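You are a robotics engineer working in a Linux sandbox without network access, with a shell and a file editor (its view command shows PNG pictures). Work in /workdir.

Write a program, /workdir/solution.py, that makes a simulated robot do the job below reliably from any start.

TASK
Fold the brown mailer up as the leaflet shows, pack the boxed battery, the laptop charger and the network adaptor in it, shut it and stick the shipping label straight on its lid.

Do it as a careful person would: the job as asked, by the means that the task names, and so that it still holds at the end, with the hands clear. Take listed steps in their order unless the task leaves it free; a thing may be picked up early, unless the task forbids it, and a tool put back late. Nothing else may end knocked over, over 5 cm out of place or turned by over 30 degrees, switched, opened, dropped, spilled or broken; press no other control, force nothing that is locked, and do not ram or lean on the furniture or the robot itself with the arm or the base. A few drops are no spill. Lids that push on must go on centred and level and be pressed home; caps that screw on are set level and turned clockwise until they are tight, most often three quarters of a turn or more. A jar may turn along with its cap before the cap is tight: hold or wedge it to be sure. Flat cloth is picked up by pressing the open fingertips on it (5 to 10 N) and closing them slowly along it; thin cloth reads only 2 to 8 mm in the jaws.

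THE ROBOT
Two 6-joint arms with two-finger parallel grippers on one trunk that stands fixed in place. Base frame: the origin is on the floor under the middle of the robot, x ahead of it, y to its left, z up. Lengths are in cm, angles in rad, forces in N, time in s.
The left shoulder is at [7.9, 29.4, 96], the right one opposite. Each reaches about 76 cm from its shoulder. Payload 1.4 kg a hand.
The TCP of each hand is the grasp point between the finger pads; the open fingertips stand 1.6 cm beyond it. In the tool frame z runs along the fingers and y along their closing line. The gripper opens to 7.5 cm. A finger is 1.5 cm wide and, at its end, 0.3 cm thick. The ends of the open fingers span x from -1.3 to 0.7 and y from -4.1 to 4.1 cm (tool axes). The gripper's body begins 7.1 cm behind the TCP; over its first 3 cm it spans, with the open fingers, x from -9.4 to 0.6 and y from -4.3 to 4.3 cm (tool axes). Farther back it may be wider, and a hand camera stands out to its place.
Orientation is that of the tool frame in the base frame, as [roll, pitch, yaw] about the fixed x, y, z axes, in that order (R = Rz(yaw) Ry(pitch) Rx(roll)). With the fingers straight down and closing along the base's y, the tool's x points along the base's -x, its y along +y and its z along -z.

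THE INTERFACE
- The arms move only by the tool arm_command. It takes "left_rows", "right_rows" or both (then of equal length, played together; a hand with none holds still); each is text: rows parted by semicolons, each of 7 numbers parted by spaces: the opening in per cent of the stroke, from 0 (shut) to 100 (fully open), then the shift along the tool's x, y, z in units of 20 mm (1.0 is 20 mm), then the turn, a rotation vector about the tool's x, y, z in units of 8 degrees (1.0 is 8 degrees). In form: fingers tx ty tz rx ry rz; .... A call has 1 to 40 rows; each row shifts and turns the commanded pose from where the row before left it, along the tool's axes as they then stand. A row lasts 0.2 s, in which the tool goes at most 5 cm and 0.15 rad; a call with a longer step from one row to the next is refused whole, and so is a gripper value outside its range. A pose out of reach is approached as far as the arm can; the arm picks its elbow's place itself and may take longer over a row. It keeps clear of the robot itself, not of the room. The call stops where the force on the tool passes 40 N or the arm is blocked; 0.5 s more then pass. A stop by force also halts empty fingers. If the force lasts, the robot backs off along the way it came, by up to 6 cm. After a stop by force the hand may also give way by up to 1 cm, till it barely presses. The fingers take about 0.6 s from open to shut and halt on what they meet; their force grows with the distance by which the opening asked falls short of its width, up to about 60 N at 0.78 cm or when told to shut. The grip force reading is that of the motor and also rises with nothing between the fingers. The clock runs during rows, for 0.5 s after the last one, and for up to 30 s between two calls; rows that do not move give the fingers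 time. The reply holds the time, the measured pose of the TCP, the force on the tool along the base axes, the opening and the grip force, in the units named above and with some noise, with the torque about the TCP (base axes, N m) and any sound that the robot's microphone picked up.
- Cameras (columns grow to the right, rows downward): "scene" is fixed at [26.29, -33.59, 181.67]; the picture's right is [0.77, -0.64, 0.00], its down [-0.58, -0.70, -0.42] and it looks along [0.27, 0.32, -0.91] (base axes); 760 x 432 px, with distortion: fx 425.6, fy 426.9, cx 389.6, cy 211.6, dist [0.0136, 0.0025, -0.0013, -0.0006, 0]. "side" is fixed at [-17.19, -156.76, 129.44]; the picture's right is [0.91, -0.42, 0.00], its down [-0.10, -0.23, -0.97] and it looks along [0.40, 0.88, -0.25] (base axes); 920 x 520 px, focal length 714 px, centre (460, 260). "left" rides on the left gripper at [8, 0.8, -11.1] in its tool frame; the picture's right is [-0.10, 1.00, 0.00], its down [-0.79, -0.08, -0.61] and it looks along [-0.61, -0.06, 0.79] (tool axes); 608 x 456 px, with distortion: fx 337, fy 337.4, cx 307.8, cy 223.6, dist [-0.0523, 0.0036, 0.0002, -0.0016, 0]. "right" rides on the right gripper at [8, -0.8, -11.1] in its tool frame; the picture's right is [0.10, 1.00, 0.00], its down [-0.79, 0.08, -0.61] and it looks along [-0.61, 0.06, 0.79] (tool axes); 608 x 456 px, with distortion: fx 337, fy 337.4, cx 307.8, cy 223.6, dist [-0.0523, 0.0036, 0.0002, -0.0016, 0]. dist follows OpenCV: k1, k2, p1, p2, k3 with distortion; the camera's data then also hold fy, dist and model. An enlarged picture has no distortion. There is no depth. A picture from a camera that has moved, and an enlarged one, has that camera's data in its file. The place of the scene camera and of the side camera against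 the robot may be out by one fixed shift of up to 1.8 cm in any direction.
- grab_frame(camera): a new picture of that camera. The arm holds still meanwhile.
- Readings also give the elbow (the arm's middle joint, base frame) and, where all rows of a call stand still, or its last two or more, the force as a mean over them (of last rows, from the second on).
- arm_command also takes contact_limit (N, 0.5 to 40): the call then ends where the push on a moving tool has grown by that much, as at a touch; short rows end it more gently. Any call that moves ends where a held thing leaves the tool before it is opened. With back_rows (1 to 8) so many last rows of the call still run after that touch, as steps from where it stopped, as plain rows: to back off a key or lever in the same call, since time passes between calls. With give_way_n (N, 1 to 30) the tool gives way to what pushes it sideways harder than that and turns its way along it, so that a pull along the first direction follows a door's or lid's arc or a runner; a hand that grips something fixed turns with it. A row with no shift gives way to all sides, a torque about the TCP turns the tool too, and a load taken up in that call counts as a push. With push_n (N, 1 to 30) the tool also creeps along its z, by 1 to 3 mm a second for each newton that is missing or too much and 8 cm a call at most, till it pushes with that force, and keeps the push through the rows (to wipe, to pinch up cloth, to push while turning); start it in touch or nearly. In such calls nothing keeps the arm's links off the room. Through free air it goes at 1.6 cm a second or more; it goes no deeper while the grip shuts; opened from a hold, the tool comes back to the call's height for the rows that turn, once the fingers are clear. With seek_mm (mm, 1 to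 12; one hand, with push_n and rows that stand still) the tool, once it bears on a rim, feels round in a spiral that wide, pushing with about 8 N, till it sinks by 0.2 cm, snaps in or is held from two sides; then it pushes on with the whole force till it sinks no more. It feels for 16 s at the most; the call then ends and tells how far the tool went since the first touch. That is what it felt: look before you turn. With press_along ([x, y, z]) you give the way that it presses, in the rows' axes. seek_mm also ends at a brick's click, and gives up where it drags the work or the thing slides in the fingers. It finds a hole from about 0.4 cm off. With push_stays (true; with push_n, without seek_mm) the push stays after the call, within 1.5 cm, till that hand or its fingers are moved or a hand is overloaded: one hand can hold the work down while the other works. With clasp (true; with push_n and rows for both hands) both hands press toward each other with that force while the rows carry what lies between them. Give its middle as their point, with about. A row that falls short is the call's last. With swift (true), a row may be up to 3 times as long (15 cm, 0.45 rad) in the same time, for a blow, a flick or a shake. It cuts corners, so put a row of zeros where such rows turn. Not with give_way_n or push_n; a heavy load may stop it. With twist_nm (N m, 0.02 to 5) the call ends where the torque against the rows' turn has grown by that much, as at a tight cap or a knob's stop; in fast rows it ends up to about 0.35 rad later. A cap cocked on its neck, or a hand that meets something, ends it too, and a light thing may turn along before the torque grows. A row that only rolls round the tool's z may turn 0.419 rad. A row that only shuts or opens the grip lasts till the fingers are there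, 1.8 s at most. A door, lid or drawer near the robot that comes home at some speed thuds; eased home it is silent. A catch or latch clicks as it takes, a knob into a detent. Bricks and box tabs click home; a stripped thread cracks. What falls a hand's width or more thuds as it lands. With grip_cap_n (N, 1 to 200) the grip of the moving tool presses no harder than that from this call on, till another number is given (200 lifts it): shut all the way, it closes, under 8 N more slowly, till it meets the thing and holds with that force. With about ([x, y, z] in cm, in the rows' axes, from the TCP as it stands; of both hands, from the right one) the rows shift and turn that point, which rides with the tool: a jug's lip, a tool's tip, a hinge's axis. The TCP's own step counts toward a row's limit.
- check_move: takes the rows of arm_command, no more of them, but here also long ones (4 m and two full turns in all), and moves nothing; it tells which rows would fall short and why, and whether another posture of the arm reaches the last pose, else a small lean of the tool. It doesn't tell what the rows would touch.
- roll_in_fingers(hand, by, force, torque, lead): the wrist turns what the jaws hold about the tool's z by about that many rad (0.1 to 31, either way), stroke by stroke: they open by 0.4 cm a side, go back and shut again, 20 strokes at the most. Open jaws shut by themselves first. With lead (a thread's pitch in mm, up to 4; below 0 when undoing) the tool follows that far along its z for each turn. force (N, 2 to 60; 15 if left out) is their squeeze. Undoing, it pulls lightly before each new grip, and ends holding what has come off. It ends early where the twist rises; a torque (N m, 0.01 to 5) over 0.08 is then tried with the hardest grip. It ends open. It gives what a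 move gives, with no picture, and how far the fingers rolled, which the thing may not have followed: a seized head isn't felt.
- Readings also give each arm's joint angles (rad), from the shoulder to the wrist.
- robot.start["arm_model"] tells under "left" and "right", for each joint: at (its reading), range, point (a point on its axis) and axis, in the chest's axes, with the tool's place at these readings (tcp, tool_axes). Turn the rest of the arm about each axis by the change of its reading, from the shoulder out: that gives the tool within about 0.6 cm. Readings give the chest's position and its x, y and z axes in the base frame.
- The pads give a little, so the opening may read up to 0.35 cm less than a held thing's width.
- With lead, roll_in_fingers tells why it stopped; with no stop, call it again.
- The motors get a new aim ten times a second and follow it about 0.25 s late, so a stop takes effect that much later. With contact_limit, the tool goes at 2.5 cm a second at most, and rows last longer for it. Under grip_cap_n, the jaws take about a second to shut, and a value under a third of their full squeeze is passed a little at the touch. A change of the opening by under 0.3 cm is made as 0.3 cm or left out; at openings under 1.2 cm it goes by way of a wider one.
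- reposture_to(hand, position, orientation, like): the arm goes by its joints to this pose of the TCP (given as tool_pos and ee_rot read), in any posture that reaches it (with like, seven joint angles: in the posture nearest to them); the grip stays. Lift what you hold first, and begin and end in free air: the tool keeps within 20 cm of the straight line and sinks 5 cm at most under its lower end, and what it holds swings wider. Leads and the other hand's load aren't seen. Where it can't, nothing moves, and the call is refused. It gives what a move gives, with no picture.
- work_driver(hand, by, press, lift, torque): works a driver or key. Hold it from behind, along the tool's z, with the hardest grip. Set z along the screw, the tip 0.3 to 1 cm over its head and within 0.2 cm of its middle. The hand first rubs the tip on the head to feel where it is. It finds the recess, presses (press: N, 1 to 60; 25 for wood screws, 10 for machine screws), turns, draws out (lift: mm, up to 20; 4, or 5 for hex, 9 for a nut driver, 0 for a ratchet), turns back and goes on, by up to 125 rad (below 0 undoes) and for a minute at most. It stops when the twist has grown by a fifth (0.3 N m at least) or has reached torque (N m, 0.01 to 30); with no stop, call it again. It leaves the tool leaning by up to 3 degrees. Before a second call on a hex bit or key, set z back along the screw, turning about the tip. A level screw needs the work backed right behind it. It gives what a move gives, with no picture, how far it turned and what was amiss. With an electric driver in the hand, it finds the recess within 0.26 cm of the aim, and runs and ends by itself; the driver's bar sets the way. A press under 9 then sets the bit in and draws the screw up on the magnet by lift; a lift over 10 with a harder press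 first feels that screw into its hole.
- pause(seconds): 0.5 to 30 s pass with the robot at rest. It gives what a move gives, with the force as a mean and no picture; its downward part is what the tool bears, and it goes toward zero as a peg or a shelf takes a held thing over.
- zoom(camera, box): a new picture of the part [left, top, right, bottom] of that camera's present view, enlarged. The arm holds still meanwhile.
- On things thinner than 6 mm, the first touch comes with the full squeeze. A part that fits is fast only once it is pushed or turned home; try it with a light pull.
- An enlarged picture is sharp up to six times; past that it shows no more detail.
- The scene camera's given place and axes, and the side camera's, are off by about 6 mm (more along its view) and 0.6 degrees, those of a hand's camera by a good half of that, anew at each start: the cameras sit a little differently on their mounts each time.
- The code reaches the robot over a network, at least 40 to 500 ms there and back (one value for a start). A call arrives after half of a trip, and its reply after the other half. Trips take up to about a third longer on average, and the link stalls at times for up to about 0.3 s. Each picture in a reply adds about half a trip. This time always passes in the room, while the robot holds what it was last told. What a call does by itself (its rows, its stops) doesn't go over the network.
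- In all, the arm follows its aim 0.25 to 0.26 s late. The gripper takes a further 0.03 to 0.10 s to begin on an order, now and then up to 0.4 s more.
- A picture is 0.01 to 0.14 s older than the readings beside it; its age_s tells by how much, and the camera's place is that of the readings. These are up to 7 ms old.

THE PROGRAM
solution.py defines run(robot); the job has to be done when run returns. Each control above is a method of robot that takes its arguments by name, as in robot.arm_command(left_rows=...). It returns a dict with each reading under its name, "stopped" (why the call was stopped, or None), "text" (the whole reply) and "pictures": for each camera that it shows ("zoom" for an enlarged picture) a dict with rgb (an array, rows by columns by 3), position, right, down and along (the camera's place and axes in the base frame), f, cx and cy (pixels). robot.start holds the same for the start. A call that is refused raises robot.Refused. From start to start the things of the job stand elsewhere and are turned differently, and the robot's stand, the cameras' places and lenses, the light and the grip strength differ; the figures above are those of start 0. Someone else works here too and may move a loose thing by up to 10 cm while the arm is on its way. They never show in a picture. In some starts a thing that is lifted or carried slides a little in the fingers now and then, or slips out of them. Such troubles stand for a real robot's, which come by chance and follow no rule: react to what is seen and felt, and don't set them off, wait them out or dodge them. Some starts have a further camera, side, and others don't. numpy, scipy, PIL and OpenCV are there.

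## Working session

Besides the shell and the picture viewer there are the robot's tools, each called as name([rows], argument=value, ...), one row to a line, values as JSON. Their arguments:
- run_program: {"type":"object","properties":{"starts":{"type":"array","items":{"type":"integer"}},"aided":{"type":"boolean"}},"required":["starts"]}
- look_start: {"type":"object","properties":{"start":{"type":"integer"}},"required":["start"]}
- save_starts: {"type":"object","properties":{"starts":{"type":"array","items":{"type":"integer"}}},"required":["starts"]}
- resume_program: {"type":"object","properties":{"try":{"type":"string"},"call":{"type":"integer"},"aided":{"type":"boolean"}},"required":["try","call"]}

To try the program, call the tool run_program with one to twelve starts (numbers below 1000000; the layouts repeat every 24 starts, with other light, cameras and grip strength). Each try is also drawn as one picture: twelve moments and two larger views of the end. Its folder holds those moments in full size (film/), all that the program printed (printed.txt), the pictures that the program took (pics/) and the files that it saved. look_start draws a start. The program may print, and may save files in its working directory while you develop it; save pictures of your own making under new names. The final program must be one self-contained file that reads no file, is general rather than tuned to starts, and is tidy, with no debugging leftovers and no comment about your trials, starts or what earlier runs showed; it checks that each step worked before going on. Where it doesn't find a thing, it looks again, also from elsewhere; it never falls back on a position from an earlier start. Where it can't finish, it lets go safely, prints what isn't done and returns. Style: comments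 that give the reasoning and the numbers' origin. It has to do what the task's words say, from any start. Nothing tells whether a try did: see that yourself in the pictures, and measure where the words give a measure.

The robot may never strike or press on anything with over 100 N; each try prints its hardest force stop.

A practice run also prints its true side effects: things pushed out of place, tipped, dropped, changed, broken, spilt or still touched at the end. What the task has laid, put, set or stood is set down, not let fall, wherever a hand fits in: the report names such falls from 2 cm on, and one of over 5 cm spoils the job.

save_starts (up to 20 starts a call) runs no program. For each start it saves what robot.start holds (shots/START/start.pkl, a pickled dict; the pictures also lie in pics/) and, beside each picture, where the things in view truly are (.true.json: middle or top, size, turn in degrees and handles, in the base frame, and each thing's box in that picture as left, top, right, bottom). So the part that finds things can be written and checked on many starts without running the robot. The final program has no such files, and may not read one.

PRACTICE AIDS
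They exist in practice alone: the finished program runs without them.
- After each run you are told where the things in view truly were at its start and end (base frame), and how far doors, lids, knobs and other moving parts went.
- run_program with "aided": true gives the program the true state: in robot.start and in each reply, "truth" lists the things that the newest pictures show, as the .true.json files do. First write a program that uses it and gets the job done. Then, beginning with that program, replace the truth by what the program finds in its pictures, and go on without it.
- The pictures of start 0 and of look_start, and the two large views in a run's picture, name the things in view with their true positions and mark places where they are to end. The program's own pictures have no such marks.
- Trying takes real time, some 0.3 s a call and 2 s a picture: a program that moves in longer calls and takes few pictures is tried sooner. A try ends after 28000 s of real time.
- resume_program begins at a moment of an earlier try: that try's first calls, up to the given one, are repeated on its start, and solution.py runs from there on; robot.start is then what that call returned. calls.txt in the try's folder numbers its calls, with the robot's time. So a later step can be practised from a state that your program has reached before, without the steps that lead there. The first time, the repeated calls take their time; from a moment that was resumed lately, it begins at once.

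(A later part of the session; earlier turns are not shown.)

```bash
cd /workdir; cat src/56_place.py src/90_run.py
```

```text
# ---------------------------------------------------------------------------
# Making room: before each step the mailer is brought to a place where the
# hands can do that step, and the items are moved out of their way
# ---------------------------------------------------------------------------
PIVOT = pose(p=(0, 3, 0))  # the blank needs the least room when it turns about this point
# The inside corners of the blank's right half: where a fingertip sits in each, and which way it opens.
CORNERS = ((14.9, -5.6, -45), (14.9, 5.6, 45), (11.7, 12.45, 5), (9.7, 21.55, 35))
# The corners of the shut fingers, at their end and 3 cm up.
FINGER_END = np.array([(x, s * y, z) for back, y, z in ((-0.6, 0.3, 1.6), (-3.3, 0.72, -1.4)) for x in (back, 0.7) for s in (1, -1)])


def low_rim(angles):
    rim = rim_of(mailer_parts(pose(), angles))[::2]
    return rim[rim[:, 2] < 9]


def work_balls(cell, B, needs):
    """The arms at the poses that a step needs (pairs of a side and a pose), and their room to the joints' ends."""
    solved = [(side, *cell.arms.cal[side].solve(B @ mirror(side, T))) for side, T in needs]
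    return (np.vstack([arm_balls(side, q, hand_balls(side, 20)) for side, q, _ in solved]),
            15 * min(room for _, _, room in solved))


def best_place(cell, needs, lenience=0.0):
    """The place with the best margins for a step, and what it is worth; the present one if that is nearly as good."""
    floor, planes, rim = Floor(cell, cell.fixtures()), planes_of(cell.fixtures()), low_rim(cell.angles)

    def worth(B):
        # The front crease has to lie on the table. A finger that starts just off the table would catch on its edge.
        margin = min(floor.gap(apply(B, rim)), floor.inside(apply(B, [(-10, -4.9, 0), (10, -4.9, 0)])) + 1.5)
        if cell.angles["front"] < 10:
            margin = min(margin, abs(floor.inside(apply(B, (0, -12.9, 0)))) + 0.6)
        if margin > 0:
            balls, room = work_balls(cell, B, needs)
            margin = min(margin, room, gap_to_trunk(balls) + 1.5, gaps(balls, planes).min())
        return min(margin, 3) - 0.02 * np.linalg.norm((level(B) - (41, 0, -math.pi / 2)) * (1, 1, 20))

    here = worth(cell.B)
    if here > 2 - lenience:
        return cell.B, here
    places = [flat_pose(x, y, rad(yaw), TABLE_Z) for x in np.arange(36, 46, 1.5) for y in np.arange(-10, 18, 2.5)
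              for yaw in range(-110, -64, 7)]
    best = max(places, key=worth)
    return (cell.B, here) if here > worth(best) - 0.7 - lenience else (best, worth(best))


def slide_path(cell, goal):
    """Closely spaced poses that take the mailer to the goal, past the feeder and the leaflet."""
    floor, rim, flat = Floor(cell, cell.fixtures()), low_rim(cell.angles), cell.lid_lies_flat()
    start, end = level(cell.B @ PIVOT), level(goal @ PIVOT)

    def pose_at(node):
        return flat_pose(*node, TABLE_Z) @ inv(PIVOT)

    def margin(node):
        B = pose_at(node)
        return min(floor.gap(apply(B, rim)), floor.inside(apply(B, (0, 6 * flat, 0))) - 2 - 3 * flat)

    def line(a, b):
        return np.linspace(a, b, math.ceil(np.linalg.norm((b - a)[:2]) / 1.4 + abs(b - a)[2] / 0.09) + 1)[1:]

    turn = wrap(end[2] - start[2])
    for wanted, turn in itertools.product((2.5, 1.2, 0.4), (turn, turn - math.copysign(2 * math.pi, turn))):
        end[2] = start[2] + turn
        tight = [margin(start), margin(end)]

        def free(node):
            return margin(node) > min(wanted, *(g - 0.6 + 0.1 * np.linalg.norm((node - e) * (1, 1, 15))
                                                for g, e in zip(tight, (start, end))))

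        spots = [np.array([x, y, start[2] + turn * t]) for x in range(36, 53, 4) for y in range(-12, 13, 4)
                 for t in np.linspace(0, 1, 2 + int(abs(turn) / 0.7))]
        route = cheapest_route([start, end] + list(filter(free, spots)), (1, 1, 15), lambda a, b: all(map(free, line(a, b))))
        if route:
            return [cell.B] + [pose_at(node) for a, b in zip(route, route[1:]) for node in line(a, b)]
    raise Trouble("there is no room to slide the mailer")


def ramp(T, toward):
    """How high above its lowest point the shut fingers first meet an edge. From 0.3 cm on they would ride over the card."""
    points = FINGER_END @ T[:3, :3].T
    return points[np.argmax(points @ (toward - 1.3 * UP)), 2] - points[:, 2].min()


class Track:
    """The way of one hand's fingertips in a corner of the blank, as far along a path as that hand can go."""

    def __init__(self, cell, path, side, seat, out, turn):
        rate, floor = cell.rater(side, 0, ["mailer"]), Floor(cell, [])
        points = np.array([apply(B, seat) for B in path])
        self.seat, self.out, self.poses, self.ways, self.balls, self.worth = seat, out, [], [], [], []
        for k, (B, point) in enumerate(zip(path, points)):
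            way = unit(points[min(k + 2, len(path) - 1)] - points[max(k - 2, 0)] + 1e-6)
            T = trailing(cell, side, point, 0 * way, turn)
            first = shifted(T, B[:3, :3] @ out * 1.6 * (k == 0))
            margin = min(rate([first]), floor.inside(apply(first, TIP)) + 0.3)
            # A rubber tip that is pushed over the table digs in once it is 17 degrees ahead of its wrist,
            # though a short stroke can't build up much force even then.
            if margin < 0.8 or (T[:3, 2] @ way > 0.25 and k > 4):
                break
            riding = max(ramp(T, -B[:3, :3] @ rot(UP * a) @ out) for a in (-0.85, 0.85))
            self.worth.append(np.interp(riding, (0.15, 0.3), (1, 0.2)) + 0.02 * min(margin, 3))
            self.poses.append(T)
            self.ways.append(way)
            self.balls.append(arm_balls(side, solve_arm(side, T)[0], hand_balls(side, 0))[::2])


def best_tracks(cell, path):
    """Tracks for both hands, in corners that face each other, and how many steps of the path they make."""
    raised = max(cell.angles["front"], cell.angles["bottom"]) > 12
    tracks = {side: [Track(cell, path, side, np.array([s * x, y, 0.1]), rot(UP * rad(way)) @ X * (s, 1, 1), turn)
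                     for (x, y, way), s, turn in itertools.product(CORNERS, (1, -1), range(-90, 91, 30)) if y > 10 or not raised]
              for side in SIDES}
    options = []
    for left, right in itertools.product(*tracks.values()):
        line, count = unit(right.seat - left.seat + 1e-6), min(len(left.poses), len(right.poses))
        if count > 1 and min(right.out @ line, -left.out @ line) > 0.78:
            worth = np.minimum.accumulate(np.minimum(left.worth[:count], right.worth[:count]))
            options.append((worth, left, right))
    best = (0, 0, None)
    for worth, left, right in sorted(options, key=lambda option: -option[0].sum()):
        if worth.sum() > best[0]:
            count = next((k for k in range(len(worth)) if gap_between(left.balls[k], right.balls[k]) < 6.8), len(worth))
            if count > 1 and worth[:count].sum() > best[0]:
                best = (worth[:count].sum(), count, dict(left=left, right=right))
    if best[2] is None:
        raise Trouble("the hands can't reach the blank")
    note("slide", best[1], len(path), "%.1f" % best[0], [t.seat[:2] for t in best[2].values()])
    return best[2], best[1]


def slide_blank(cell, path):
    """Fingertips can't drag card over the table. So they stand on the table and clamp it between two of its corners."""
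    arms, (tracks, count) = cell.arms, best_tracks(cell, path[:26])
    line = tracks["right"].seat - tracks["left"].seat

    def beside(side, k, height):
        return shifted(tracks[side].poses[k], path[k][:3, :3] @ tracks[side].out * 1.6 + UP * height)

    def clamping(side, k, ahead):
        # The push ahead makes up for the drag of the tips, which have to bear on the table.
        inward = path[k][:3, :3] @ unit(line) * (1 if side == "left" else -1)
        return tracks[side].poses[k], 3.5 * inward + ahead * tracks[side].ways[k] - 4 * UP

    for side in SIDES:
        cell.go(side, beside(side, 0, 4), 0)
    arms.move_both(lambda s: [beside(s, 0, 1)], 5)
    level_push = {s: arms.settle(s) * (1, 1, 0) for s in SIDES}
    arms.move_both(lambda s: [(beside(s, 0, 0), level_push[s] - UP * force) for force in (0, 6)], 5)
    [say(Hand(cell, s), "down") for s in SIDES]
    for steps in np.array_split(range(count), math.ceil(count / 7)):
        arms.move_both(lambda s: [clamping(s, k, 3.5 * (k > 0)) for k in (steps[0], *steps, steps[-1])], 8)
        cell.B = path[steps[-1]]
        tips = [apply(arms.at(s), TIP) for s in SIDES]
        note("  ", steps[-1], "span %.1f" % (np.linalg.norm(tips[1] - tips[0]) - np.linalg.norm(line)), *[arms.lag(s) for s in SIDES])
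        if abs(np.linalg.norm(tips[1] - tips[0]) - np.linalg.norm(line)) > 1.6:
            break
    arms.move_both(lambda s: [arms.at(s), shifted(arms.at(s), cell.B[:3, :3] @ tracks[s].out + UP), shifted(arms.at(s), UP * 5)], 6)
    for side in SIDES:
        cell.go_home(side)


def slide_by_wall(cell, path, side):
    hand = Hand(cell, side)
    pinch(hand)
    held = on_front_wall(88)
    cell.arms.move(side, [B @ mirror(side, shifted(held, UP * 0.2)) for B in path + path[-1:] * 2], 8)
    cell.B = path[-1]
    hand.move([(held, -15 * UP)])


def make_room(cell, needs, holder=None):
    cell.needs, slides = needs, 0
    for _ in range(16):
        # A slide ends within about 1 cm and 4 degrees, so there is no use in asking for the very best place.
        goal, worth = best_place(cell, needs, 0.4 * min(slides, 3))
        if goal is not cell.B or worth < 1.5: note("place", pp(cell.B), "->", pp(goal), "%.1f" % worth)
        path = [goal] if goal is cell.B else slide_path(cell, goal)
        balls = work_balls(cell, goal, needs)[0]
        swept = [(slab, B @ T) for B in path for slab, T in mailer_parts(pose(), cell.angles) if T[2, 3] < 9]
        busy = Floor(cell, swept, balls[balls[:, 2] - balls[:, 3] < TABLE_Z + 3.5])
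        in_the_way = [name for name, T in cell.items.items() if busy.gap(rim_of(item_parts(name, T))) < 1.2]
        try:
            if in_the_way:
                unpinch(cell)
                name = max(in_the_way, key=lambda name: ease_of_picking(cell, name, cell.items[name]) > 0)
                note("aside", name, pp(cell.items[name]))
                put_aside(cell, name, busy, goal)
                locate(cell, name)
                continue
            if goal is cell.B:
                return
            slides += 1
            if cell.lid_lies_flat():
                if any(cell.arms.push[side].any() for side in SIDES):
                    cell.back_off()
                    inspect(cell, [])
                slide_blank(cell, path)
            else:
                slide_by_wall(cell, path, cell.pinching or holder or "left")
        except Trouble as trouble:
            note("again", trouble)
            cell.back_off()
            for name in set(ITEM_SIZES) - set(cell.packed):
                locate(cell, name)
        inspect(cell, [])
    raise Trouble("could not make room for the hands")


# ---------------------------------------------------------------------------
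# The job
# ---------------------------------------------------------------------------
def get_ready(cell):
    for tries_left in (2, 1, 0):
        try:
            look_round(cell)
            calibrate(cell)
            # With the scene camera put right, everything is measured again.
            return look_round(cell)
        except Trouble as trouble:
            note("again", trouble)
            if not tries_left:
                raise
            cell.back_off()


def fold_in_ears(cell):
    fold_ears(cell, Hand(cell, "left"), ("front", "back"))
    fold_ears(cell, Hand(cell, "right"), ("back", "front"))


def fold_ends(cell):
    """A locked end makes the mailer too stiff to get under the other one, so both are raised first."""
    for side in ("right", "left"):
        raise_end(cell, Hand(cell, side))
    for side in ("left", "right"):
        roll_end(cell, Hand(cell, side))


def pack_all(cell):
    open_wide(cell)
    for name in BERTHS:
        pack(cell, name)


STEPS = {"find the things": get_ready, "fold up the front and back walls": fold_walls, "fold in the ears": fold_in_ears,
         "fold and lock the end walls": fold_ends, "pack the three items": pack_all, "shut the mailer": close_up,
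         "stick on the label": stick_label}


def run(robot):
    cell, todo = Cell(robot), list(STEPS)
    try:
        while todo:
            STEPS[todo[0]](cell)
            del todo[0]
    except (Trouble, robot.Refused) as trouble:
        print("Stopped: %s. Not done: %s." % (trouble, "; ".join(todo)))
        cell.back_off()
    else:
        print("The mailer is folded, packed, shut and labelled.")
```

```bash
cd /workdir; cat src/60_fold.py; cat dev/x.sh; ls runs | tail -30; ls runs/144_start19
```

```text
# ---------------------------------------------------------------------------
# Leaflet step 2: the front and back walls
# ---------------------------------------------------------------------------
HOLD_BACK_WALL = tool((4.4, 8.7, 0.3), (-47, 2, 94))
HOLD_MIDDLE = tool((1, 0, 0.3), (-11, 3, 17))
HOLD_INNER_WALL = tool((20.5, 0, 0.3), (-40, 0, 90))
FRONT_LEANS = {0: (-16, 35, 90), 90: (-22, 40, 90)}
FRONT_UP = Fold("front", "front", (5, -10.5, -0.5), FRONT_LEANS, 26)
BEFORE_FRONT = tool((5, -13.8, 0.5), (-16, 16, 90))
FRONT_OVER = Fold("front", "front", (-4, -10.9, -0.5), FRONT_LEANS, 24)
# The back wall is raised by the flap's edge, with the side of a finger 2.8 cm above its tip.
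BACK_UP = Fold("back", "flap", (8.7, 24.5, -0.9), {12: (-42, 34, -15), 60: (-62, 22, -15), 100: (-55, 5, -15)},
               28, tip=np.array([0.3, 0, -1.2]))
# Rocked and turned by turns, a pad walks on its two corners down past the lifted edge, by 2 to 3 mm a step.
# The edge is only 3 mm high, so the finger begins nearly upright, with its lowest corner sure to touch first.
WALK = ((-5, 6, 101), (14, 6, 101), (14, 8, 78), (-15, 10, 78), (-15, 12, 100))


def at_front_edge(angle, lean=WALK[0], radius=17.02):
    """An open finger's pad against the front edge, which swings about the back crease."""
    point = (4, 4.9 - radius * math.cos(rad(angle)), radius * math.sin(rad(angle)) + 0.05)
    return one_finger(point, lean, 45, -Y)


def crack(hand):
    """No finger gets under flat card, but friction on its edge lifts it by a centimetre, and then one does.
    Tipping the card further bends the back crease, after which the front edge stays clear of the table."""
    before, edge = at_front_edge(0, radius=18.2), at_front_edge(0)
    for _ in range(4):
        hand.go(shifted(before, UP * 3), 45, margin=1.5)
        # The joints' friction takes up some 3 N, so it needs more to be sure that the tip is right down.
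        hand.move([before, (before, -8 * UP), (before, -8 * UP)], 4)
        hand.move([(edge, (0, 2, -7)), (edge, (0, 7, -6)), (edge, (0, 7, -3))], 3)
        say(hand, "edge")
        # Once the edge has slipped off the pad, nothing stands against the push and the hand runs ahead.
        if np.linalg.norm(hand.lag()) < 1.8:
            hand.move([(at_front_edge(4, lean), (0, 7, 1)) for lean in WALK for _ in range(2)], 6)
            say(hand, "walked")
        if np.linalg.norm(hand.lag()) < 1.8:
            lean = FRONT_LEANS[0]
            hand.move([(at_front_edge(5, lean), (0, 5, 1)), (at_front_edge(5, lean, 15.8), (0, 2, 1))], 6)
            hand.move([(at_front_edge(angle, lean, 15.8), rot(-X * rad(angle)) @ (0, 0, 2)) for angle in range(10, 46, 5)], 12)
            say(hand, "up")
            return hand.move([at_front_edge(angle, lean, radius) for angle, radius in ((35, 15.8), (25, 16), (18, 19))], 10)
        note("slip")
        hand.move([shifted(hand.aim, UP * 3)], 8)
    raise Trouble("the front edge slips off the finger")


def under_front(angle, front):
    """Shut fingertips under the front wall, which swings with the bottom about the back crease."""
    F = panel_frames({"bottom": angle, "front": front})["front"]
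    point = np.maximum(apply(F, (5, -10.6, -0.55)), (-np.inf, -np.inf, 0.6))
    return tool(point, (-16, 35 + 0.15 * angle, 90)), F[:3, 2] * 2 * (angle > 0)


def hold_flat(hand):
    """Press the mailer on the table by the far part of an end wall. If it has tipped up, the fingers follow it down."""
    tilt = rad(hand.cell.angles["bottom"])
    hand.press(HOLD_INNER_WALL, 25, max(100 - 120 * abs(tilt), 55), (0, 8 - 8 * math.cos(tilt), 4 + 8 * math.sin(tilt)))
    hand.cell.angles["bottom"] = 0


def raise_front(cell, hand, count):
    cell.back_off()
    holder, front = hand.other, max(cell.angles["front"] - 5, 0)
    holder.press(HOLD_BACK_WALL, 20)
    holder.move([(HOLD_BACK_WALL, (0, -4, -21))])
    if cell.angles["front"] + cell.angles["bottom"] < 9:
        crack(hand)
        hand.move([shifted(BEFORE_FRONT, UP * 2.5)], 8, 0)
    else:
        hand.go(shifted(BEFORE_FRONT, UP * 2.5), 0, margin=1.5)
    hand.move([BEFORE_FRONT, under_front(0, 0)], 4)
    # The back crease has to be bent so far that the lid stays off the table for all its weight.
    angles = np.linspace(0, 56 + 3 * count, 8)
    hand.move([under_front(angle, front) for angle in angles], 10)
    cell.arms.wait(2 + 2 * count)
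    say(hand, "tipped")
    hand.move([under_front(angle, front) for angle in angles[::-1]], 12)
    cell.angles.update(bottom=20, back=20)
    holder.draw_off(UP * 5)
    holder.move([shifted(HOLD_MIDDLE, UP * 5), shifted(HOLD_MIDDLE, UP * 3)])
    holder.move([HOLD_MIDDLE, (HOLD_MIDDLE, -20 * UP)], 4)
    say(hand, "under")
    hand.move(FRONT_UP.sweep((5 + front, 0.5), (30 + front / 2, 1.2), (60, 1)), 5)
    FRONT_UP.lead(hand, 60, 90, ([0], [1]))
    say(hand, "apex")
    hand.move(FRONT_UP.sweep((90, 1), (35, 0)), 10)
    cell.angles.update(bottom=0, front=42)
    hand.draw_off((2, -3, 3))
    # The hands change parts, so that the mailer is never let go.
    hold_flat(hand)
    holder.leave(UP * 5)


def behind_lid(back, lid, panel, point, lean, moment, drag=0.0):
    F = panel_frames({"back": back, "lid": lid})[panel]
    return tool(apply(F, (*point, -0.5)), lean), (F[:3, 2] - drag * F[:3, 1]) * moment / (point[1] - 4.9)


# Past upright the lid would take the bend in place of the back crease, so the finger slides down to the wall.
BACK_OVER = [behind_lid(*row) for row in (
    (104, 10, "flap", (6.5, 23.5), (-42, -8, -15), 30), (112, 8, "lid", (6, 19.5), (-37, -12, -15), 30, 0.4),
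    (122, 4, "lid", (5, 15), (-33, -12, -15), 30, 0.4), (131, 0, "back", (3, 11.6), (-28, -12, -15), 30, 0.4),
    (138, 0, "back", (3, 11.4), (-28, -8, -15), 50), (144, 0, "back", (3, 11.4), (-28, -4, -15), 90))]
BACK_EASED = [behind_lid(*row) for row in (
    (130, 0, "back", (3, 11.4), (-28, -8, -15), 20), (112, 0, "lid", (5, 15), (-33, -12, -15), 10),
    (95, 0, "flap", (6.5, 23.5), (-42, -8, -15), 3), (70, 0, "flap", (8, 23.5), (-55, 0, -15), 0))]


def get_behind_lid(cell, hand):
    """Come in from the side, behind the leaning lid; gives the angle at which the finger then stands."""
    angle = np.clip(cell.angles["back"] + cell.angles["lid"] * 0.6 - 9, 10, 70)
    hand.go(shifted(BACK_UP.pose(angle), X * np.interp(angle, (10, 40), (4.5, 7))), 0)
    hand.move([BACK_UP.pose(angle)], 8)
    return angle


def overbend_back(cell, hand):
    hold_flat(hand.other)
    angle = get_behind_lid(cell, hand)
    hand.move(BACK_UP.sweep((angle, 0), (angle + 20, 1), (105, 1)), 12)
    hand.move(BACK_OVER, 8)
    cell.arms.wait(4)  # a crease goes on yielding for some seconds
    say(hand, "apex")
    hand.move(BACK_EASED, 12)
    cell.angles.update(back=80, lid=2)
    hand.leave(X * 10)


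def overbend_front(cell, hand):
    hold_flat(hand.other)
    angle = max(cell.angles["front"] - 25, 10)
    hand.go(shifted(FRONT_OVER.pose(angle), (0, -2.5, 1)), 0, margin=1.5)
    hand.move(FRONT_OVER.sweep((angle, 0), (90, 1), (133, 1.3)), 12)
    hand.move(FRONT_OVER.sweep((133, 1.3), (143, 3.3)), 8)
    cell.arms.wait(4)
    say(hand, "apex")
    hand.move(FRONT_OVER.sweep((143, 2), (70, 0)))
    cell.angles["front"] = 82
    hand.leave((0, -2, 5))


def wall_needs(side):
    """One hand raises the front wall and then holds the mailer, while the other one sets both walls."""
    return ([(side, T) for T in (at_front_edge(0, radius=18.2), at_front_edge(4, WALK[2]), BEFORE_FRONT, HOLD_INNER_WALL)]
            + [(OTHER[side], T) for T in (HOLD_BACK_WALL, shifted(BACK_UP.pose(10), X * 4.5), BACK_UP.pose(35),
                                          FRONT_OVER.pose(20), BACK_OVER[-1][0])])


def fold_walls(cell):
    hand = Hand(cell, max(SIDES, key=lambda side: best_place(cell, wall_needs(side))[1]))
    make_room(cell, wall_needs(hand.side))
    fold_until(cell, "raise the front wall", dict(front=28, back=7), ["lid"], lambda n: raise_front(cell, hand, n))
    fold_until(cell, "set the back wall", dict(back=66, lid=-20), ["flap", "left back ear", "right back ear"],
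               lambda _: overbend_back(cell, hand.other))
    fold_until(cell, "set the front wall", dict(front=70), [], lambda _: overbend_front(cell, hand.other))
    hand.leave(UP * 4)


# ---------------------------------------------------------------------------
# Leaflet steps 3 to 5: ears, outer walls, inner walls. One hand holds the
# mailer by its front wall or by its lid, which also keeps that wall upright.
# ---------------------------------------------------------------------------
WAY_OFF = {"front": (1, -0.5, 6), "lid": (9.5, 0, 1.5)}


def on_front_wall(angle):
    return tool(on_panel("front", (6, -9.1, 0), {"front": angle}), rot(X * rad(90 - angle)) @ axes(-20, 0, 90))


def on_lid(lid, back=89):
    """Pinching the lid's edge, between its hinge and the wing."""
    turned = panel_frames({"back": back, "lid": lid})["lid"] @ inv(panel_frames({"back": 90})["lid"])
    return turned @ tool((7.8, 4.9, 12), (-63, -1, -90))


def pinch(hand, panel="front", angle=88):
    """Take hold of the front wall or the lid, stand that wall at an angle, and press the mailer on the table with it."""
    cell, wall = hand.cell, "front" if panel == "front" else "back"
    if (cell.pinching, cell.pinched) != (hand.side, panel):
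        unpinch(cell)
        T = on_front_wall(cell.angles[wall]) if panel == "front" else on_lid(cell.angles["lid"], cell.angles[wall])
        hand.go(shifted(T, WAY_OFF[panel]), 55, margin=1.5)
        hand.move([T], 10)
        hand.set_opening(0, 4, grip_cap_n=200)
        cell.pinching, cell.pinched = hand.side, panel
        if not 0.1 < cell.arms.width(hand.side) < 0.5:
            raise Trouble("the %s is not between the fingers" % panel)
    elif abs(cell.angles[wall] - angle) < 2.5:
        return
    held, force = (on_front_wall(angle), 15) if panel == "front" else (on_lid(0, angle), 10)
    hand.move([(held, cell.arms.push[hand.side][2] * UP), (held, -force * UP)], 8)
    cell.angles.update({wall: angle, "lid": cell.angles["lid"] * (panel == "front")})


def unpinch(cell):
    if cell.pinching:
        hand, cell.pinching = Hand(cell, cell.pinching), None
        hand.move([hand.aim])
        hand.set_opening(45)
        hand.leave(WAY_OFF[cell.pinched])
        inspect(cell, ["front"] if cell.pinched == "front" else ["back", "lid"])


def ear_fold(wall, angle=88):
    y, lean = (-6.8, (-58, 15, -10)) if wall == "front" else (6.8, (-55, 35, -30))
    return Fold("right %s ear" % wall, "right %s ear" % wall, (13.1, y, -0.6), {0: lean}, 9, {wall: angle})


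def fold_ear(cell, hand, wall, count):
    # Past upright a wall would lower its ear onto the flat end wall, where it jams. By the lid it is held less surely.
    pinch(hand.other, *(("front", 88 - 4 * count) if wall == "front" else ("lid", 85 - 4 * count)))
    name = hand.own(wall + " ear")
    fold, first = ear_fold(wall, cell.angles[wall]), min(cell.angles[name] - 25, 45)
    hand.go(shifted(fold.pose(first), (3, 0, 1)), 0, margin=1.5)
    hand.move(fold.sweep((first, 0), (first + 45, 1), (90, 1), (138, 1 + 0.5 * count)), 6)
    cell.arms.wait(3)
    say(hand, "apex")
    hand.move(fold.sweep((138, 1), (65, 0)), 10)
    cell.angles[name] = 85
    hand.leave((6, 0, 3))


def fold_ears(cell, hand, walls):
    make_room(cell, end_needs(hand.side) + [(hand.other.side, shifted(on_lid(0), WAY_OFF["lid"]))], hand.other.side)
    for wall in walls:
        fold_until(cell, "fold in the %s %s ear" % (hand.side, wall), {hand.own(wall + " ear"): 60}, [],
                   lambda n: fold_ear(cell, hand, wall, n))


def behind_end_wall(outer, roll, y, lean=(-52, 20, -8), force=0.0, opening=0):
    """The inner finger on the outside of the inner wall, near its end; roll is the bend of the two top creases."""
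    F = panel_frames({"right outer": outer, "right top": roll / 2, "right inner": roll / 2})["right inner"]
    point = apply(F, (np.interp(roll, (10, 60), (23.3, 22.6)), y, -0.5))
    point[2] = max(point[2], 1.0)  # pushed along the table, the fingertip would dig in
    return one_finger(point, lean, opening, -X), F[:3, 2] * force, opening


def rolling(outer, roll, force=0.0):
    """The fingers open as they roll the inner wall over, so that one of them stays outside the outer wall."""
    share, upright = np.interp(roll, (10, 90), (0, 1)), np.interp(outer, (45, 90), (0, 1))
    return behind_end_wall(outer, roll, 0.8 + 1.2 * share, (-52 + 32 * share * upright, 28 + 5 * (upright + share), 8 * share - 8),
                           force, np.clip((roll - 10) * 2.5, 0, 100))


def raise_end_wall(cell, hand, count):
    """The holding hand lifts the whole mailer a little, so that a finger gets under the flat wall."""
    holder, under = hand.other, behind_end_wall(0, 0, -2)[0]
    pinch(holder)
    hand.go(shifted(under, (4, 0, 3)), 0, margin=1.5)
    hand.move([shifted(under, X * 4)], 8)
    held = holder.aim
    holder.move([held, shifted(held, UP * (4.6 + count))], 6)
    hand.move([under], 10)
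    holder.move([held, (held, -15 * UP)], 5)
    say(hand, "under")
    hand.move([behind_end_wall(a, 0, -2, force=1.3) for a in range(5, 96, 10)], 8)
    cell.arms.wait(2)
    say(hand, "apex")
    hand.move([behind_end_wall(a, 0, -2) for a in range(85, 24, -10)])
    cell.angles[hand.own("outer")] = 36
    hand.leave((4, 0, 1))


def straighten_back(cell, hand):
    angle = get_behind_lid(cell, hand)
    hand.move(BACK_UP.sweep((angle, 0), (96, 0.6)))
    say(hand, "apex", BACK_UP.tip)
    hand.move(BACK_UP.sweep((96, 0.5), (72, 0)))
    cell.angles["back"] = 84
    hand.leave(X * 10)


def astride_end_wall(angle, reach, push=(0, 0, 0), opening=None, tx=0):
    """One finger outside the upright outer wall, the other on the inner wall, which hangs from its top
    at an angle below level, at some reach from there."""
    x, _, z = np.array([9.63, 0, 7.45]) + rot(-Y * rad(angle)) @ (-reach, 0, 0.15)
    opening = opening or (10.47 - x) / STROKE
    return one_finger((x, 2.5, z), (tx, 40, 0), opening, -X), push, opening


def below_end_wall(outer, force=0.0):
    """The outer one of the open fingers on the outside of the outer wall."""
    F = panel_frames({"right outer": outer})["right outer"]
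    lean = between(outer, (70, 90), ((-52, 28, -8), (-25, 38, 0)))
    return one_finger(apply(F, (15.7, 2, -0.3)), lean, 100, X), F[:3, 2] * force


def roll_end_wall(cell, hand):
    first = max(cell.angles[hand.own("outer")] - 22, 8)
    if cell.angles[hand.own("top")] + cell.angles[hand.own("inner")] < 50:
        hand.go(shifted(rolling(first, 0)[0], (4, 0, 0.5)), 0, margin=1.5)
        hand.move([rolling(a, 0) for a in np.linspace(first, 40, 4)] + [rolling(a, 5, 1.3) for a in range(55, 96, 10)], 10)
        say(hand, "up")
        hand.move([rolling(90, roll, 2.5) for roll in range(10, 101, 10)], 6)
    else:
        # A wall that has sprung open again stands half rolled; pushed by its end, it would jam on the ears.
        hand.go(shifted(below_end_wall(first)[0], (5, 0, 1)), 100, margin=1.5)
        hand.move([below_end_wall(a, a / 30) for a in np.linspace(first, 90, 8)], 6)
    say(hand, "rolled")
    hand.move([astride_end_wall(*row) for row in (
        (15, 4.5, (0, 0, -3), 80, -10), (25, 4.4, (-1, 0, -4), 67), (45, 4.6, (-2, 0, -4)),
        (58, 5, (-2, 0, -3)), (70, 5, (-1, 0, -2)), (80, 4.9), (90, 4.9))], 3)


def lock_end_wall(cell, hand, count):
    # The ear of a leaning back wall stands so high that it keeps the tab from its slot, and lifting the mailer
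    # has let that wall sag. Once one end is locked, it holds the front wall and mostly the back wall too.
    first = cell.angles[hand.other.own("outer")] < 80
    pinch(hand.other, "front" if first or cell.angles["back"] > 84 else "lid", 89)
    if first and (count == 0 or cell.angles["back"] < 83):
        straighten_back(cell, hand)
    cell.arms.clicked = False
    T = astride_end_wall(90, 5.2)[0]
    # A wall that is down but not locked stays where it is by friction.
    if cell.angles[hand.own("outer")] > 80 and cell.angles[hand.own("top")] + cell.angles[hand.own("inner")] > 160:
        hand.go(T @ pose(p=-UP * 9), 40, margin=1.5)
        hand.move([T], 6)
    else:
        roll_end_wall(cell, hand)
    # Right down, the two walls and the ears between them read 0.85 cm. Low fingers have the most leverage for that.
    for _ in range(3):
        hand.set_opening(0, 4)
        shut = cell.arms.width(hand.side)
        say(hand, "shut")
        if not 1.1 < shut < 2.2:
            break
        hand.move([hand.aim] * 2 + [shifted(T, -0.3 * UP)] * 2, 4, (shut + 0.6) / STROKE)
    if not 0.5 < shut < 1.6 or np.linalg.norm(hand.lag()) > 2:
        raise Trouble("the end wall is not between the fingers")
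    # The tab drops into its slot once the wall's top is pressed down (by the palm) and the walls are squeezed.
    hand.move([T] * 3, opening=22)
    snug = (shut + 0.06) / STROKE
    for force, opening in ((5, 22), (5, snug), (28, snug), (28, 22), (28, shut / STROKE), (28, 22), (32, snug), (32, snug - 2)):
        hand.move([(T, wrench(T, -force * UP, np.array([0.3, 0, -7.0])))] * 2, opening=opening)
        if cell.arms.clicked:
            break
    say(hand, "locked %s" % force)
    hand.set_opening(22)
    hand.move([T])
    hand.set_opening(40, 2)
    cell.angles.update({hand.own(part): 90 for part in ("outer", "top", "inner", "front ear", "back ear")})
    hand.leave(T[:3, 2] * -9)


def end_needs(side):
    return [(OTHER[side], on_front_wall(88))] + [(side, T) for T in (
        shifted(ear_fold("front").pose(-25), (3, 0, 1)), shifted(ear_fold("back").pose(-25), (3, 0, 1)),
        shifted(behind_end_wall(0, 0, -2)[0], X * 4), shifted(rolling(15, 0)[0], X * 4), astride_end_wall(90, 5)[0])]


def raise_end(cell, hand):
    make_room(cell, end_needs(hand.side), hand.other.side)
    fold_until(cell, "raise the %s wall" % hand.side, {hand.own("outer"): 18}, ["back"], lambda n: raise_end_wall(cell, hand, n))


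def roll_end(cell, hand):
    def look():
        # A click vouches for the inner wall, which is hard to see.
        inspect(cell, ["back", *map(hand.own, ("outer",) if cell.arms.clicked else ("outer", "top", "inner"))])

    leaning = [(hand.side, T) for T in (shifted(BACK_UP.pose(60), X * 7), BACK_UP.pose(96)) if cell.angles["back"] < 85]
    make_room(cell, end_needs(hand.side) + leaning, hand.other.side)
    until(cell, "lock the %s wall" % hand.side, lambda: cell.arms.clicked and cell.angles[hand.own("outer")] > 80,
          lambda n: lock_end_wall(cell, hand, n), look, 6)
#!/bin/bash
cd /workdir; python3 - <<P
open('/tmp/l4.py','w').write('open_text=%r\n'%open('/tmp/trial.py').read())
P
e=$1; shift; python3 build.py exp/dbg.py exp/trk.py exp/a.py exp/$e.py /tmp/l4.py "$@"
140_start15
140_start16
140_start17
140_start18
140_start19
140_start2
140_start22
140_start8
140_start9
141_start10
142_start10
143_start10
144_start10
144_start12
144_start14
144_start15
144_start16
144_start17
144_start18
144_start19
144_start2
144_start22
144_start8
144_start9
145_start14
146_start14
147_start14
148_start14
149_start14
150_start14
calls.txt
film
film.png
ins_0106.pkl
ins_0119.pkl
ins_0133.pkl
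ins_0147.pkl
ins_0184.pkl
ins_0193.pkl
ins_0207.pkl
ins_0235.pkl
ins_0251.pkl
ins_0266.pkl
ins_0308.pkl
ins_0321.pkl
ins_0339.pkl
ins_0352.pkl
ins_0387.pkl
ins_0400.pkl
ins_0418.pkl
ins_0437.pkl
ins_0450.pkl
ins_0488.pkl
ins_0501.pkl
ins_0525.pkl
ins_0558.pkl
ins_0571.pkl
ins_0598.pkl
ins_0614.pkl
ins_0627.pkl
ins_0656.pkl
ins_0684.pkl
ins_0685.pkl
ins_0714.pkl
ins_0740.pkl
ins_0748.pkl
ins_0761.pkl
ins_0804.pkl
ins_0817.pkl
ins_0836.pkl
ins_0849.pkl
ins_0876.pkl
ins_0878.pkl
ins_0881.pkl
ins_0884.pkl
ins_0887.pkl
load_0648.pkl
load_0706.pkl
load_0732.pkl
log.txt
pick_0067.pkl
pick_0084.pkl
pick_0281.pkl
pick_0360.pkl
pick_0457.pkl
pick_0509.pkl
pick_0636.pkl
pick_0665.pkl
pick_0695.pkl
pick_0722.pkl
pics
printed.txt
solution.py
state_close.pkl
state_ears.pkl
state_ends.pkl
state_pack.pkl
state_ready.pkl
state_walls.pkl
```

```bash
cd /workdir; cat src/50_hand.py src/40_cell.py; cat exp/trk.py
```

```text
# ---------------------------------------------------------------------------
# Working at the mailer. It is symmetric, so every move is written for the
# right hand in the mailer's frame and is mirrored for the left one. The leans
# come from a search for the most room between hand, panels and joint limits.
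# ---------------------------------------------------------------------------
MIRROR, FLIP = np.diag([-1.0, 1, 1, 1]), np.diag([1.0, -1, 1, 1])
X, Y = np.eye(3)[:2]
UPRIGHT = {"front": 89, "back": 89}


def axes(tx, ty, az):
    """A lean: the fingers point down, swung tx degrees toward +X and ty toward +Y;
    the camera stands toward the front (az = 0), the right (90) or the left (-90)."""
    return rot([rad(ty), -rad(tx), 0]) @ frame(-UP, [math.sin(rad(az)), -math.cos(rad(az)), 0])


def tool(point, lean, tip=TIP):
    """The tool's pose that brings a point of it, by default the fingertips, to a point."""
    R = axes(*lean) if np.ndim(lean) == 1 else lean
    return pose(R, point - R @ tip)


def one_finger(point, lean, opening, toward):
    """The same for the pad of the finger that stands toward a direction."""
    return tool(point, lean, TIP + Y * opening * STROKE / 2 * np.sign(tool(point, lean)[:3, 1] @ toward))


def on_panel(name, point, angles):
    return apply(panel_frames(angles)[name], point)


def mirror(side, T):
    return T if side == "right" else MIRROR @ T @ FLIP


class Hand:
    def __init__(self, cell, side):
        self.cell, self.arms, self.side = cell, cell.arms, side

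    @property
    def other(self):
        return Hand(self.cell, OTHER[self.side])

    @property
    def aim(self):
        return mirror(self.side, inv(self.cell.B) @ self.arms.aim[self.side])

    @property
    def at(self):
        return mirror(self.side, inv(self.cell.B) @ self.arms.at(self.side))

    def lag(self, tip=TIP):
        return apply(self.aim, tip) - apply(self.at, tip)

    def own(self, part):
        return self.side + " " + part

    def placed(self, waypoint):
        if not isinstance(waypoint, tuple):
            return self.cell.B @ mirror(self.side, waypoint)
        T, push, *opening = waypoint
        if push is not None:
            push = np.reshape(push, (-1, 3))
            push = push * (1 if self.side == "right" else np.array([[-1, 1, 1], [1, -1, -1]])[:len(push)])
            push = (push @ self.cell.B[:3, :3].T).ravel()
        return (self.placed(T), push, *opening)

    def move(self, waypoints, speed=15, opening=None, **options):
        self.arms.move(self.side, [self.placed(w) for w in waypoints], speed, opening, **options)

    def go(self, T, opening, **options):
        if solve_arm(self.side, self.placed(T))[1] < 0:
            self.cell.needs.append((self.side, T))  # the next try begins by making room for it
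        self.cell.go(self.side, self.placed(T), opening, **options)

    def set_opening(self, opening, rows=3, **options):
        self.arms.set_opening(self.side, opening, rows, **options)

    def draw_off(self, step, speed=12):
        """Take the push off, then step away."""
        self.move([self.aim, shifted(self.aim, step)], speed)

    def leave(self, step):
        self.draw_off(step)
        self.cell.go_home(self.side)

    def press(self, T, force, opening=0, above=UP * 4):
        """Hold the card down on the table with the fingertips."""
        if self.arms.push[self.side].any():
            if np.linalg.norm(self.aim - T) < 3:
                return
            self.draw_off(UP * 4)
        self.go(shifted(T, above), opening, margin=1.5)
        self.move([shifted(T, UP * 1.2), T, (T, -force * UP)], 6)


class Fold:
    """Turning a crease with fingertips that bear on one point of a panel beyond it. The moment (N cm) is what
    the crease resists with at a right angle. Card springs back to about 0.57 of the angle it was bent to."""

    def __init__(self, crease, panel, point, leans, moment, rest=(), tip=TIP):
        self.crease, self.panel, self.point, self.leans, self.tip = crease, panel, point, leans, tip
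        self.rest = dict(rest)
        _, pivot, axis, _ = PANELS[crease]
        self.force = moment / abs(np.cross([*axis, 0], np.subtract(point, [*pivot, 0]))[2])

    def frame(self, angle):
        return panel_frames({**self.rest, self.crease: angle})[self.panel]

    def pose(self, angle):
        point = apply(self.frame(angle), self.point)
        point[2] = max(point[2], 0.25)
        return tool(point, between(angle, list(self.leans), list(self.leans.values())), self.tip)

    def at(self, angle, effort):
        return self.pose(angle), self.frame(angle)[:3, 2] * self.force * effort

    def sweep(self, *marks):
        """Waypoints every 6 degrees through marks of (angle, share of the moment)."""
        return [self.at(*mark) for a, b in zip(marks, marks[1:])
                for mark in np.linspace(a, b, int(abs(b[0] - a[0]) / 6) + 2)]

    def lead(self, hand, first, last, efforts, most=14):
        """A sweep in stages, each of which adds to the push what the hand lagged behind in the one before."""
        extra = np.zeros(3)

        def pushed(angle):
            T, push = self.at(angle, np.interp(angle, *efforts))
            push = push + self.frame(angle)[:3, :3] @ extra
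            return T, push * min(1, most / np.linalg.norm(push))

        stages = np.linspace(first, last, math.ceil(abs(last - first) / 15) + 1)
        for a, b in zip(stages, stages[1:]):
            for attempt in range(3):
                hand.move([pushed(c) for c in (np.linspace(a, b, 4)[1:] if attempt == 0 else [b])], 8)
                lag = hand.lag(self.tip) @ self.frame(b)[:3, :3]
                extra += 2 * (lag - np.clip(lag, -0.15, 0.15))
                if np.linalg.norm(lag) < 0.6:
                    break


def until(cell, what, done, attempt, look, tries=3):
    """Do a step, look at what came of it, and do it again if need be."""
    for count in range(tries):
        try:
            if count and cell.needs:
                make_room(cell, cell.needs)
            attempt(count)
        except Trouble as trouble:
            note("again", what, trouble)
            cell.back_off()
            inspect(cell, ["front", "back", "lid"])
        look()
        if done():
            return
    raise Trouble("could not " + what)


def fold_until(cell, what, least, others, attempt):
    """The same for a step that has to leave some creases at no less than some angles, and may move others."""
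    until(cell, what, lambda: all(cell.angles[name] >= angle for name, angle in least.items()), attempt,
          lambda: inspect(cell, [*least, *others]), 4)


# ---------------------------------------------------------------------------
# The work cell: what is known to lie where, looking at it, and getting round it
# ---------------------------------------------------------------------------
def home_pose(side, y=36):
    """High up in front of the arm's own shoulder, where it hides little of the table."""
    return pose(frame([0.2, 0, -1], [-1, 0, 0]), (27, y if side == "left" else -y, 97))


class Cell:
    def __init__(self, robot):
        self.robot, self.arms = robot, Arms(robot)
        self.rng = np.random.default_rng(0)
        self.overhead = View(robot.start["pictures"]["scene"])
        self.overhead_error = np.zeros(6)
        self.table = (20.0, 90.0, -60.0, 60.0)  # least and greatest x and y
        self.B, self.angles = None, dict.fromkeys(CREASES, 0.0)
        self.items, self.label, self.leaflet = {}, None, []
        self.packed = []
        self.pinching, self.pinched = None, None  # the hand that holds the mailer, and by which panel
        self.holding = None  # the hand that carries an item
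        self.needs = []  # pairs of a side and a pose at the mailer that the present step calls for

    # ----- pictures -----
    def overhead_pose(self, given, error):
        return shifted(about(given[:3, 3], error[:3]), error[3:]) @ given

    def mask_robot(self, view, own=None):
        for side in SIDES:
            upper = placed(chain(side, solve_arm(side, self.arms.at(side))[0])[1], UPPER_ARM)
            view.hide(np.vstack([self.arms.balls(side), upper]) + (0, 0, 0, 0.1 if side == own else 0.8))
        if own:
            view.clear[max(0, round(view.c[1] + 0.31 * view.f[1])):] = 0  # the gripper's rails
        return view

    def look_down(self, points=None):
        """A picture from the scene camera, enlarged to these points."""
        if points is None:
            view = View(self.robot.grab_frame(camera="scene")["pictures"]["scene"])
        else:
            pixels = self.overhead.project(points, self.overhead_pose(self.overhead.T, self.overhead_error))
            low = np.clip(pixels.min(0) - 8, 0, self.overhead.size - 40)
            high = np.clip(pixels.max(0) + 8, low + 40, self.overhead.size)
            view = View(self.robot.zoom(camera="scene", box=[*low.tolist(), *high.tolist()])["pictures"]["zoom"])
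        view.given, view.whole = view.T, points is None
        view.T = self.overhead_pose(view.given, self.overhead_error)
        return self.mask_robot(view)

    def look_from(self, side):
        """A picture from a hand's camera, once the arm has come to rest."""
        self.arms.wait(0.5)
        view = View(self.robot.grab_frame(camera=side)["pictures"][side])
        view.given, view.reading, view.whole = view.T, self.arms.reading(side), False
        view.T = self.arms.cal[side].camera_pose(view.reading, view.given)
        return self.mask_robot(view, side)

    def peer(self, side, eye, target):
        """A hand's picture of a point from about this place, or None if the arm can't get there."""
        gap, best = self.clearance(side, 0), (1.5, None)
        for roll in np.radians(np.arange(0, 360, 20)):
            # What the fingers leave free of the picture lies 24 degrees off their direction.
            R = frame(target - eye, UP) @ rot(UP * roll) @ rot([0, rad(24), 0])
            T = pose(R, eye - R @ (8, 0, -11.1))
            q, room = self.arms.cal[side].solve(T)
            worth = min(15 * room, gap(q) - 2, 4) + 0.3 * abs(math.cos(roll))
            if room > 0.1 and worth > best[0]:
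                best = (worth, T)
        if best[1] is not None:
            self.go(side, best[1], 0, margin=3, speed=25)
            return self.look_from(side)

    # ----- keeping clear -----
    def fixtures(self):
        return self.leaflet + ([] if self.label is None else feeder_parts(self.label))

    def obstacles(self, without=()):
        parts = self.fixtures() + [(FEEDER, pose())]  # a stand-in on the floor, so that there is always one
        if "label" in without:
            parts = [part for part in parts if part[0] is not LABEL]
        if self.B is not None and "mailer" not in without:
            parts += mailer_parts(self.B, self.angles)
        return planes_of(parts + [p for name, T in self.items.items() if name not in without for p in item_parts(name, T)])

    def clearance(self, side, opening, without=(), load=None, working=False):
        """A function that tells how far the arm stays from everything, given its joint angles.
        At work the fingertips may touch the table, gaps near them count for more, and the other arm is left out."""
        planes, other = self.obstacles(without), self.arms.balls(OTHER[side])
        hand = np.vstack([hand_balls(side, opening)] + ([] if load is None else [load]))
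        from_tips = np.linalg.norm(np.abs(hand[:, :3] - TIP) - (0, opening * STROKE / 2, 0), axis=1)
        from_tips = np.pad(from_tips, (0, len(WRIST) + len(WRIST_LINK) + len(FOREARM)), constant_values=99)
        weight = 1 / np.clip(from_tips / 8, 0.3, 1) if working else 1

        def gap(q):
            balls = arm_balls(side, q, hand)
            _, y, z, r = balls.T
            table = z - r - TABLE_Z + 9 * working * (from_tips < 2)
            # Walls and furniture may stand right beside the table.
            room = 6 + min((y - r).min() - self.table[2], self.table[3] - (y + r).max())
            return min((np.minimum(gaps(balls, planes), table) * weight).min(), gap_to_trunk(balls) + 1, room,
                       np.inf if working else gap_between(balls, other) - 2)
        return gap

    def rater(self, side, opening, without=()):
        """A function that rates working poses by their least margin (cm; 1 rad to a joint's end counts as 15)."""
        gap = self.clearance(side, opening, without, working=True)

        def rate(poses):
            solved = [self.arms.cal[side].solve(T) for T in poses]
            room = 15 * min(room for _, room in solved)
            return room if room < 0 else min(room, *(gap(q) for q, _ in solved))
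        return rate

    def go(self, side, T, opening=None, margin=2.5, speed=22, without=(), load=None):
        """Through free air to a pose, along straight lines in joint space, which never leave the arm's reach."""
        opening = self.arms.opening[side] if opening is None else opening
        gap, start = self.clearance(side, opening, without, load), self.arms.aim[side]
        ends = [solve_arm(side, E)[0] for E in (start, T)]
        if solve_arm(side, T)[1] < 0:
            raise Trouble("the %s hand can't reach its work" % side)
        tight = [gap(q) for q in ends]

        def free(q):
            # Close to either end the way may be as narrow as that end is.
            return gap(q) > min(margin, *(g - 0.3 + 0.15 * np.linalg.norm((q - e) * LEVERS) for g, e in zip(tight, ends)))

        def line(a, b, step):
            return np.linspace(a, b, math.ceil(np.linalg.norm((b - a) * LEVERS) / step) + 1)[1:]

        nodes = list(ends)
        for E, d in itertools.product((start, T), (3, 7, 14)):
            for way in (UP, -E[:3, 2], UP - E[:3, 2], (-1, 0, 1), (0, 1 if side == "left" else -1, 0.5)):
                nodes.append(solve_arm(side, shifted(E, unit(way) * d))[0])
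        nodes.append(solve_arm(side, home_pose(side))[0])
        route = None
        for extra in (0, 80):
            nodes += [nodes[self.rng.integers(len(nodes))] + self.rng.normal(0, 8, 6) / LEVERS for _ in range(extra)]
            nodes = ends + [q for q in nodes[2:] if solve_arm(side, chain(side, q)[-1])[1] > 0.1 and free(q)]
            route = route or cheapest_route(nodes, LEVERS, lambda a, b: all(map(free, line(a, b, 1.5))))
        if route is None:
            raise Trouble("the %s hand finds no free way" % side)
        waypoints = []
        for a, b in zip(route, route[1:]):
            # The arm cuts corners, so it rests for a row at each.
            waypoints += [chain(side, q)[-1] for q in (*line(a, b, speed * 0.19), b)]
        self.arms.move(side, waypoints + [T], speed, opening, carrying=load is not None)
        if np.linalg.norm(self.arms.lag(side)) > 3:
            self.arms.relax(side)
            raise Halted("the %s hand did not get where it was sent" % side)

    def go_home(self, side):
        if np.linalg.norm(self.arms.aim[side] - home_pose(side)) > 0.1:
            self.go(side, home_pose(side), speed=25)

    def back_off(self):
        """After trouble: let go of everything, and draw both hands out along their fingers and away."""
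        self.pinching = None
        for side in SIDES:
            for _ in range(3):
                try:
                    if self.holding == side:
                        self.holding, T = None, self.arms.aim[side]
                        if self.arms.width(side) > 1:
                            down = UP * (TABLE_Z + 0.7 - apply(T, TIP)[2])
                            self.arms.move(side, [shifted(T, down)], 3, contact_limit=12)
                    if self.arms.aim[side][2, 3] < TABLE_Z + 21:
                        self.arms.move(side, [self.arms.at(side)], 6)
                        if self.arms.width(side) > 0.15:
                            self.arms.set_opening(side, min(self.arms.width(side) / STROKE + 15, 100))
                        T = self.arms.aim[side]
                        self.arms.move(side, [shifted(T, -T[:3, 2] * 3), shifted(T, UP * 2 - T[:3, 2] * 6)], 6)
                    self.go_home(side)
                    break
                except Trouble:
                    continue
        self.angles["bottom"] = max(self.angles["back"], 0) * self.lid_lies_flat()

    def lid_lies_flat(self):
        """Let go, the mailer rests on its lid, the heavier half, until the back wall stands at some 45 degrees."""
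        return self.angles["back"] < 45
def dump(v):
    p=dict(v.pic); p['rgb']=cv2.imencode('.jpg',p['rgb'],[cv2.IMWRITE_JPEG_QUALITY,97,cv2.IMWRITE_JPEG_SAMPLING_FACTOR,cv2.IMWRITE_JPEG_SAMPLING_FACTOR_444])[1]
    return dict(cam='scene' if not hasattr(v,'reading') else 'hand',pic=p,T=v.T,clear=np.packbits(v.clear>0))
_vi=View.__init__
def _init(s,p): _vi(s,p); s.pic=p
View.__init__=_init
def save(c,tag,**k): pickle.dump(k,open('%s_%04d.pkl'%(tag,c.robot.n),'wb'))
def audit(c,views,B,A,creases,held,B0):
    Bt,At=(true_box(),true_angles()) if TR else (B,A); age={n:c.robot.n-TRN.get(LONG[n],0) for n in CREASES}
    save(c,'ins',views=[dump(v) for v in views],B0=B0,A0=dict(c.angles),creases=list(creases),B=Bt,A=At,age=age,pinching=c.pinching,held=held,packed=list(c.packed))
    At['bottom']=TR['brown mailer']['tilt'] if TR else A['bottom']; ok=lambda n:n in At and (age[n]<14 or n in('front','back','bottom'))
    e=inv(Bt)@B; m=inv(B0)@B
    log('  see',c.robot.n,*(['moved',perr(B,B0)] if np.linalg.norm(m[:2,3])>1.2 or abs(yaw_of(m))>.06 else []),*(['ERR',perr(B,Bt)] if np.linalg.norm(e[:2,3])>.65 or abs(yaw_of(e))>.03 else []),*(['tilt',TR['brown mailer']['tilt']] if TR and TR['brown mailer']['tilt']>1 else []),
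        ' '.join('%s%.0f'%(short(n),A[n])+('/%.0f'%At[n] if ok(n) and abs(At[n]-A[n])>5 else '') for n in CREASES if n in creases or ok(n) and abs(At[n]-A[n])>16))
def item_true(name):
    t=TR[NAMES[name]]; return DEV['G']@flat_pose(*t['centre'][:2],rad(t['yaw']),t['centre'][2]-ITEM_SIZES[name][2]/2)
def item_in_box(name):
    t=TR[NAMES[name]]; return '%s %s y%.0f t%.0f'%(name[0],apply(inv(true_box())@DEV['G'],t['centre']),(t['yaw']-TR['brown mailer']['yaw']+90)%180-90,t['tilt'])
def audit_item(c,tag,views,name,N,E):
    T=item_true(name) if TR else E
    if TR and tag=='load': T=c.B@inv(true_box())@T
    save(c,tag,views=[dump(v) for v in views],name=name,N=N,T=T,B=c.B,A=dict(c.angles))
    log('  ',tag,name,len(views),'est',perr(E,N),'true',perr(T,N,180))
def audit_label(c,views,L,G,x,ag):
    t=TR.get('shipping label'); save(c,'label',views=[dump(v) for v in views],L=L,G=G,t=t,gauge=DEV['G'],B=c.B,A=dict(c.angles),Bt=true_box() if TR else c.B)
    log('  held',x*(1,1,1,57.3,57.3,57.3),[int(a[0]) for a in ag],*([apply(inv(L)@c.B@inv(true_box())@DEV['G'],t['centre']),'yaw %.1f'%(t['yaw']-TR['brown mailer']['yaw']-math.degrees(yaw_of(inv(c.B)@L))),t['tilt']] if t else []))
```

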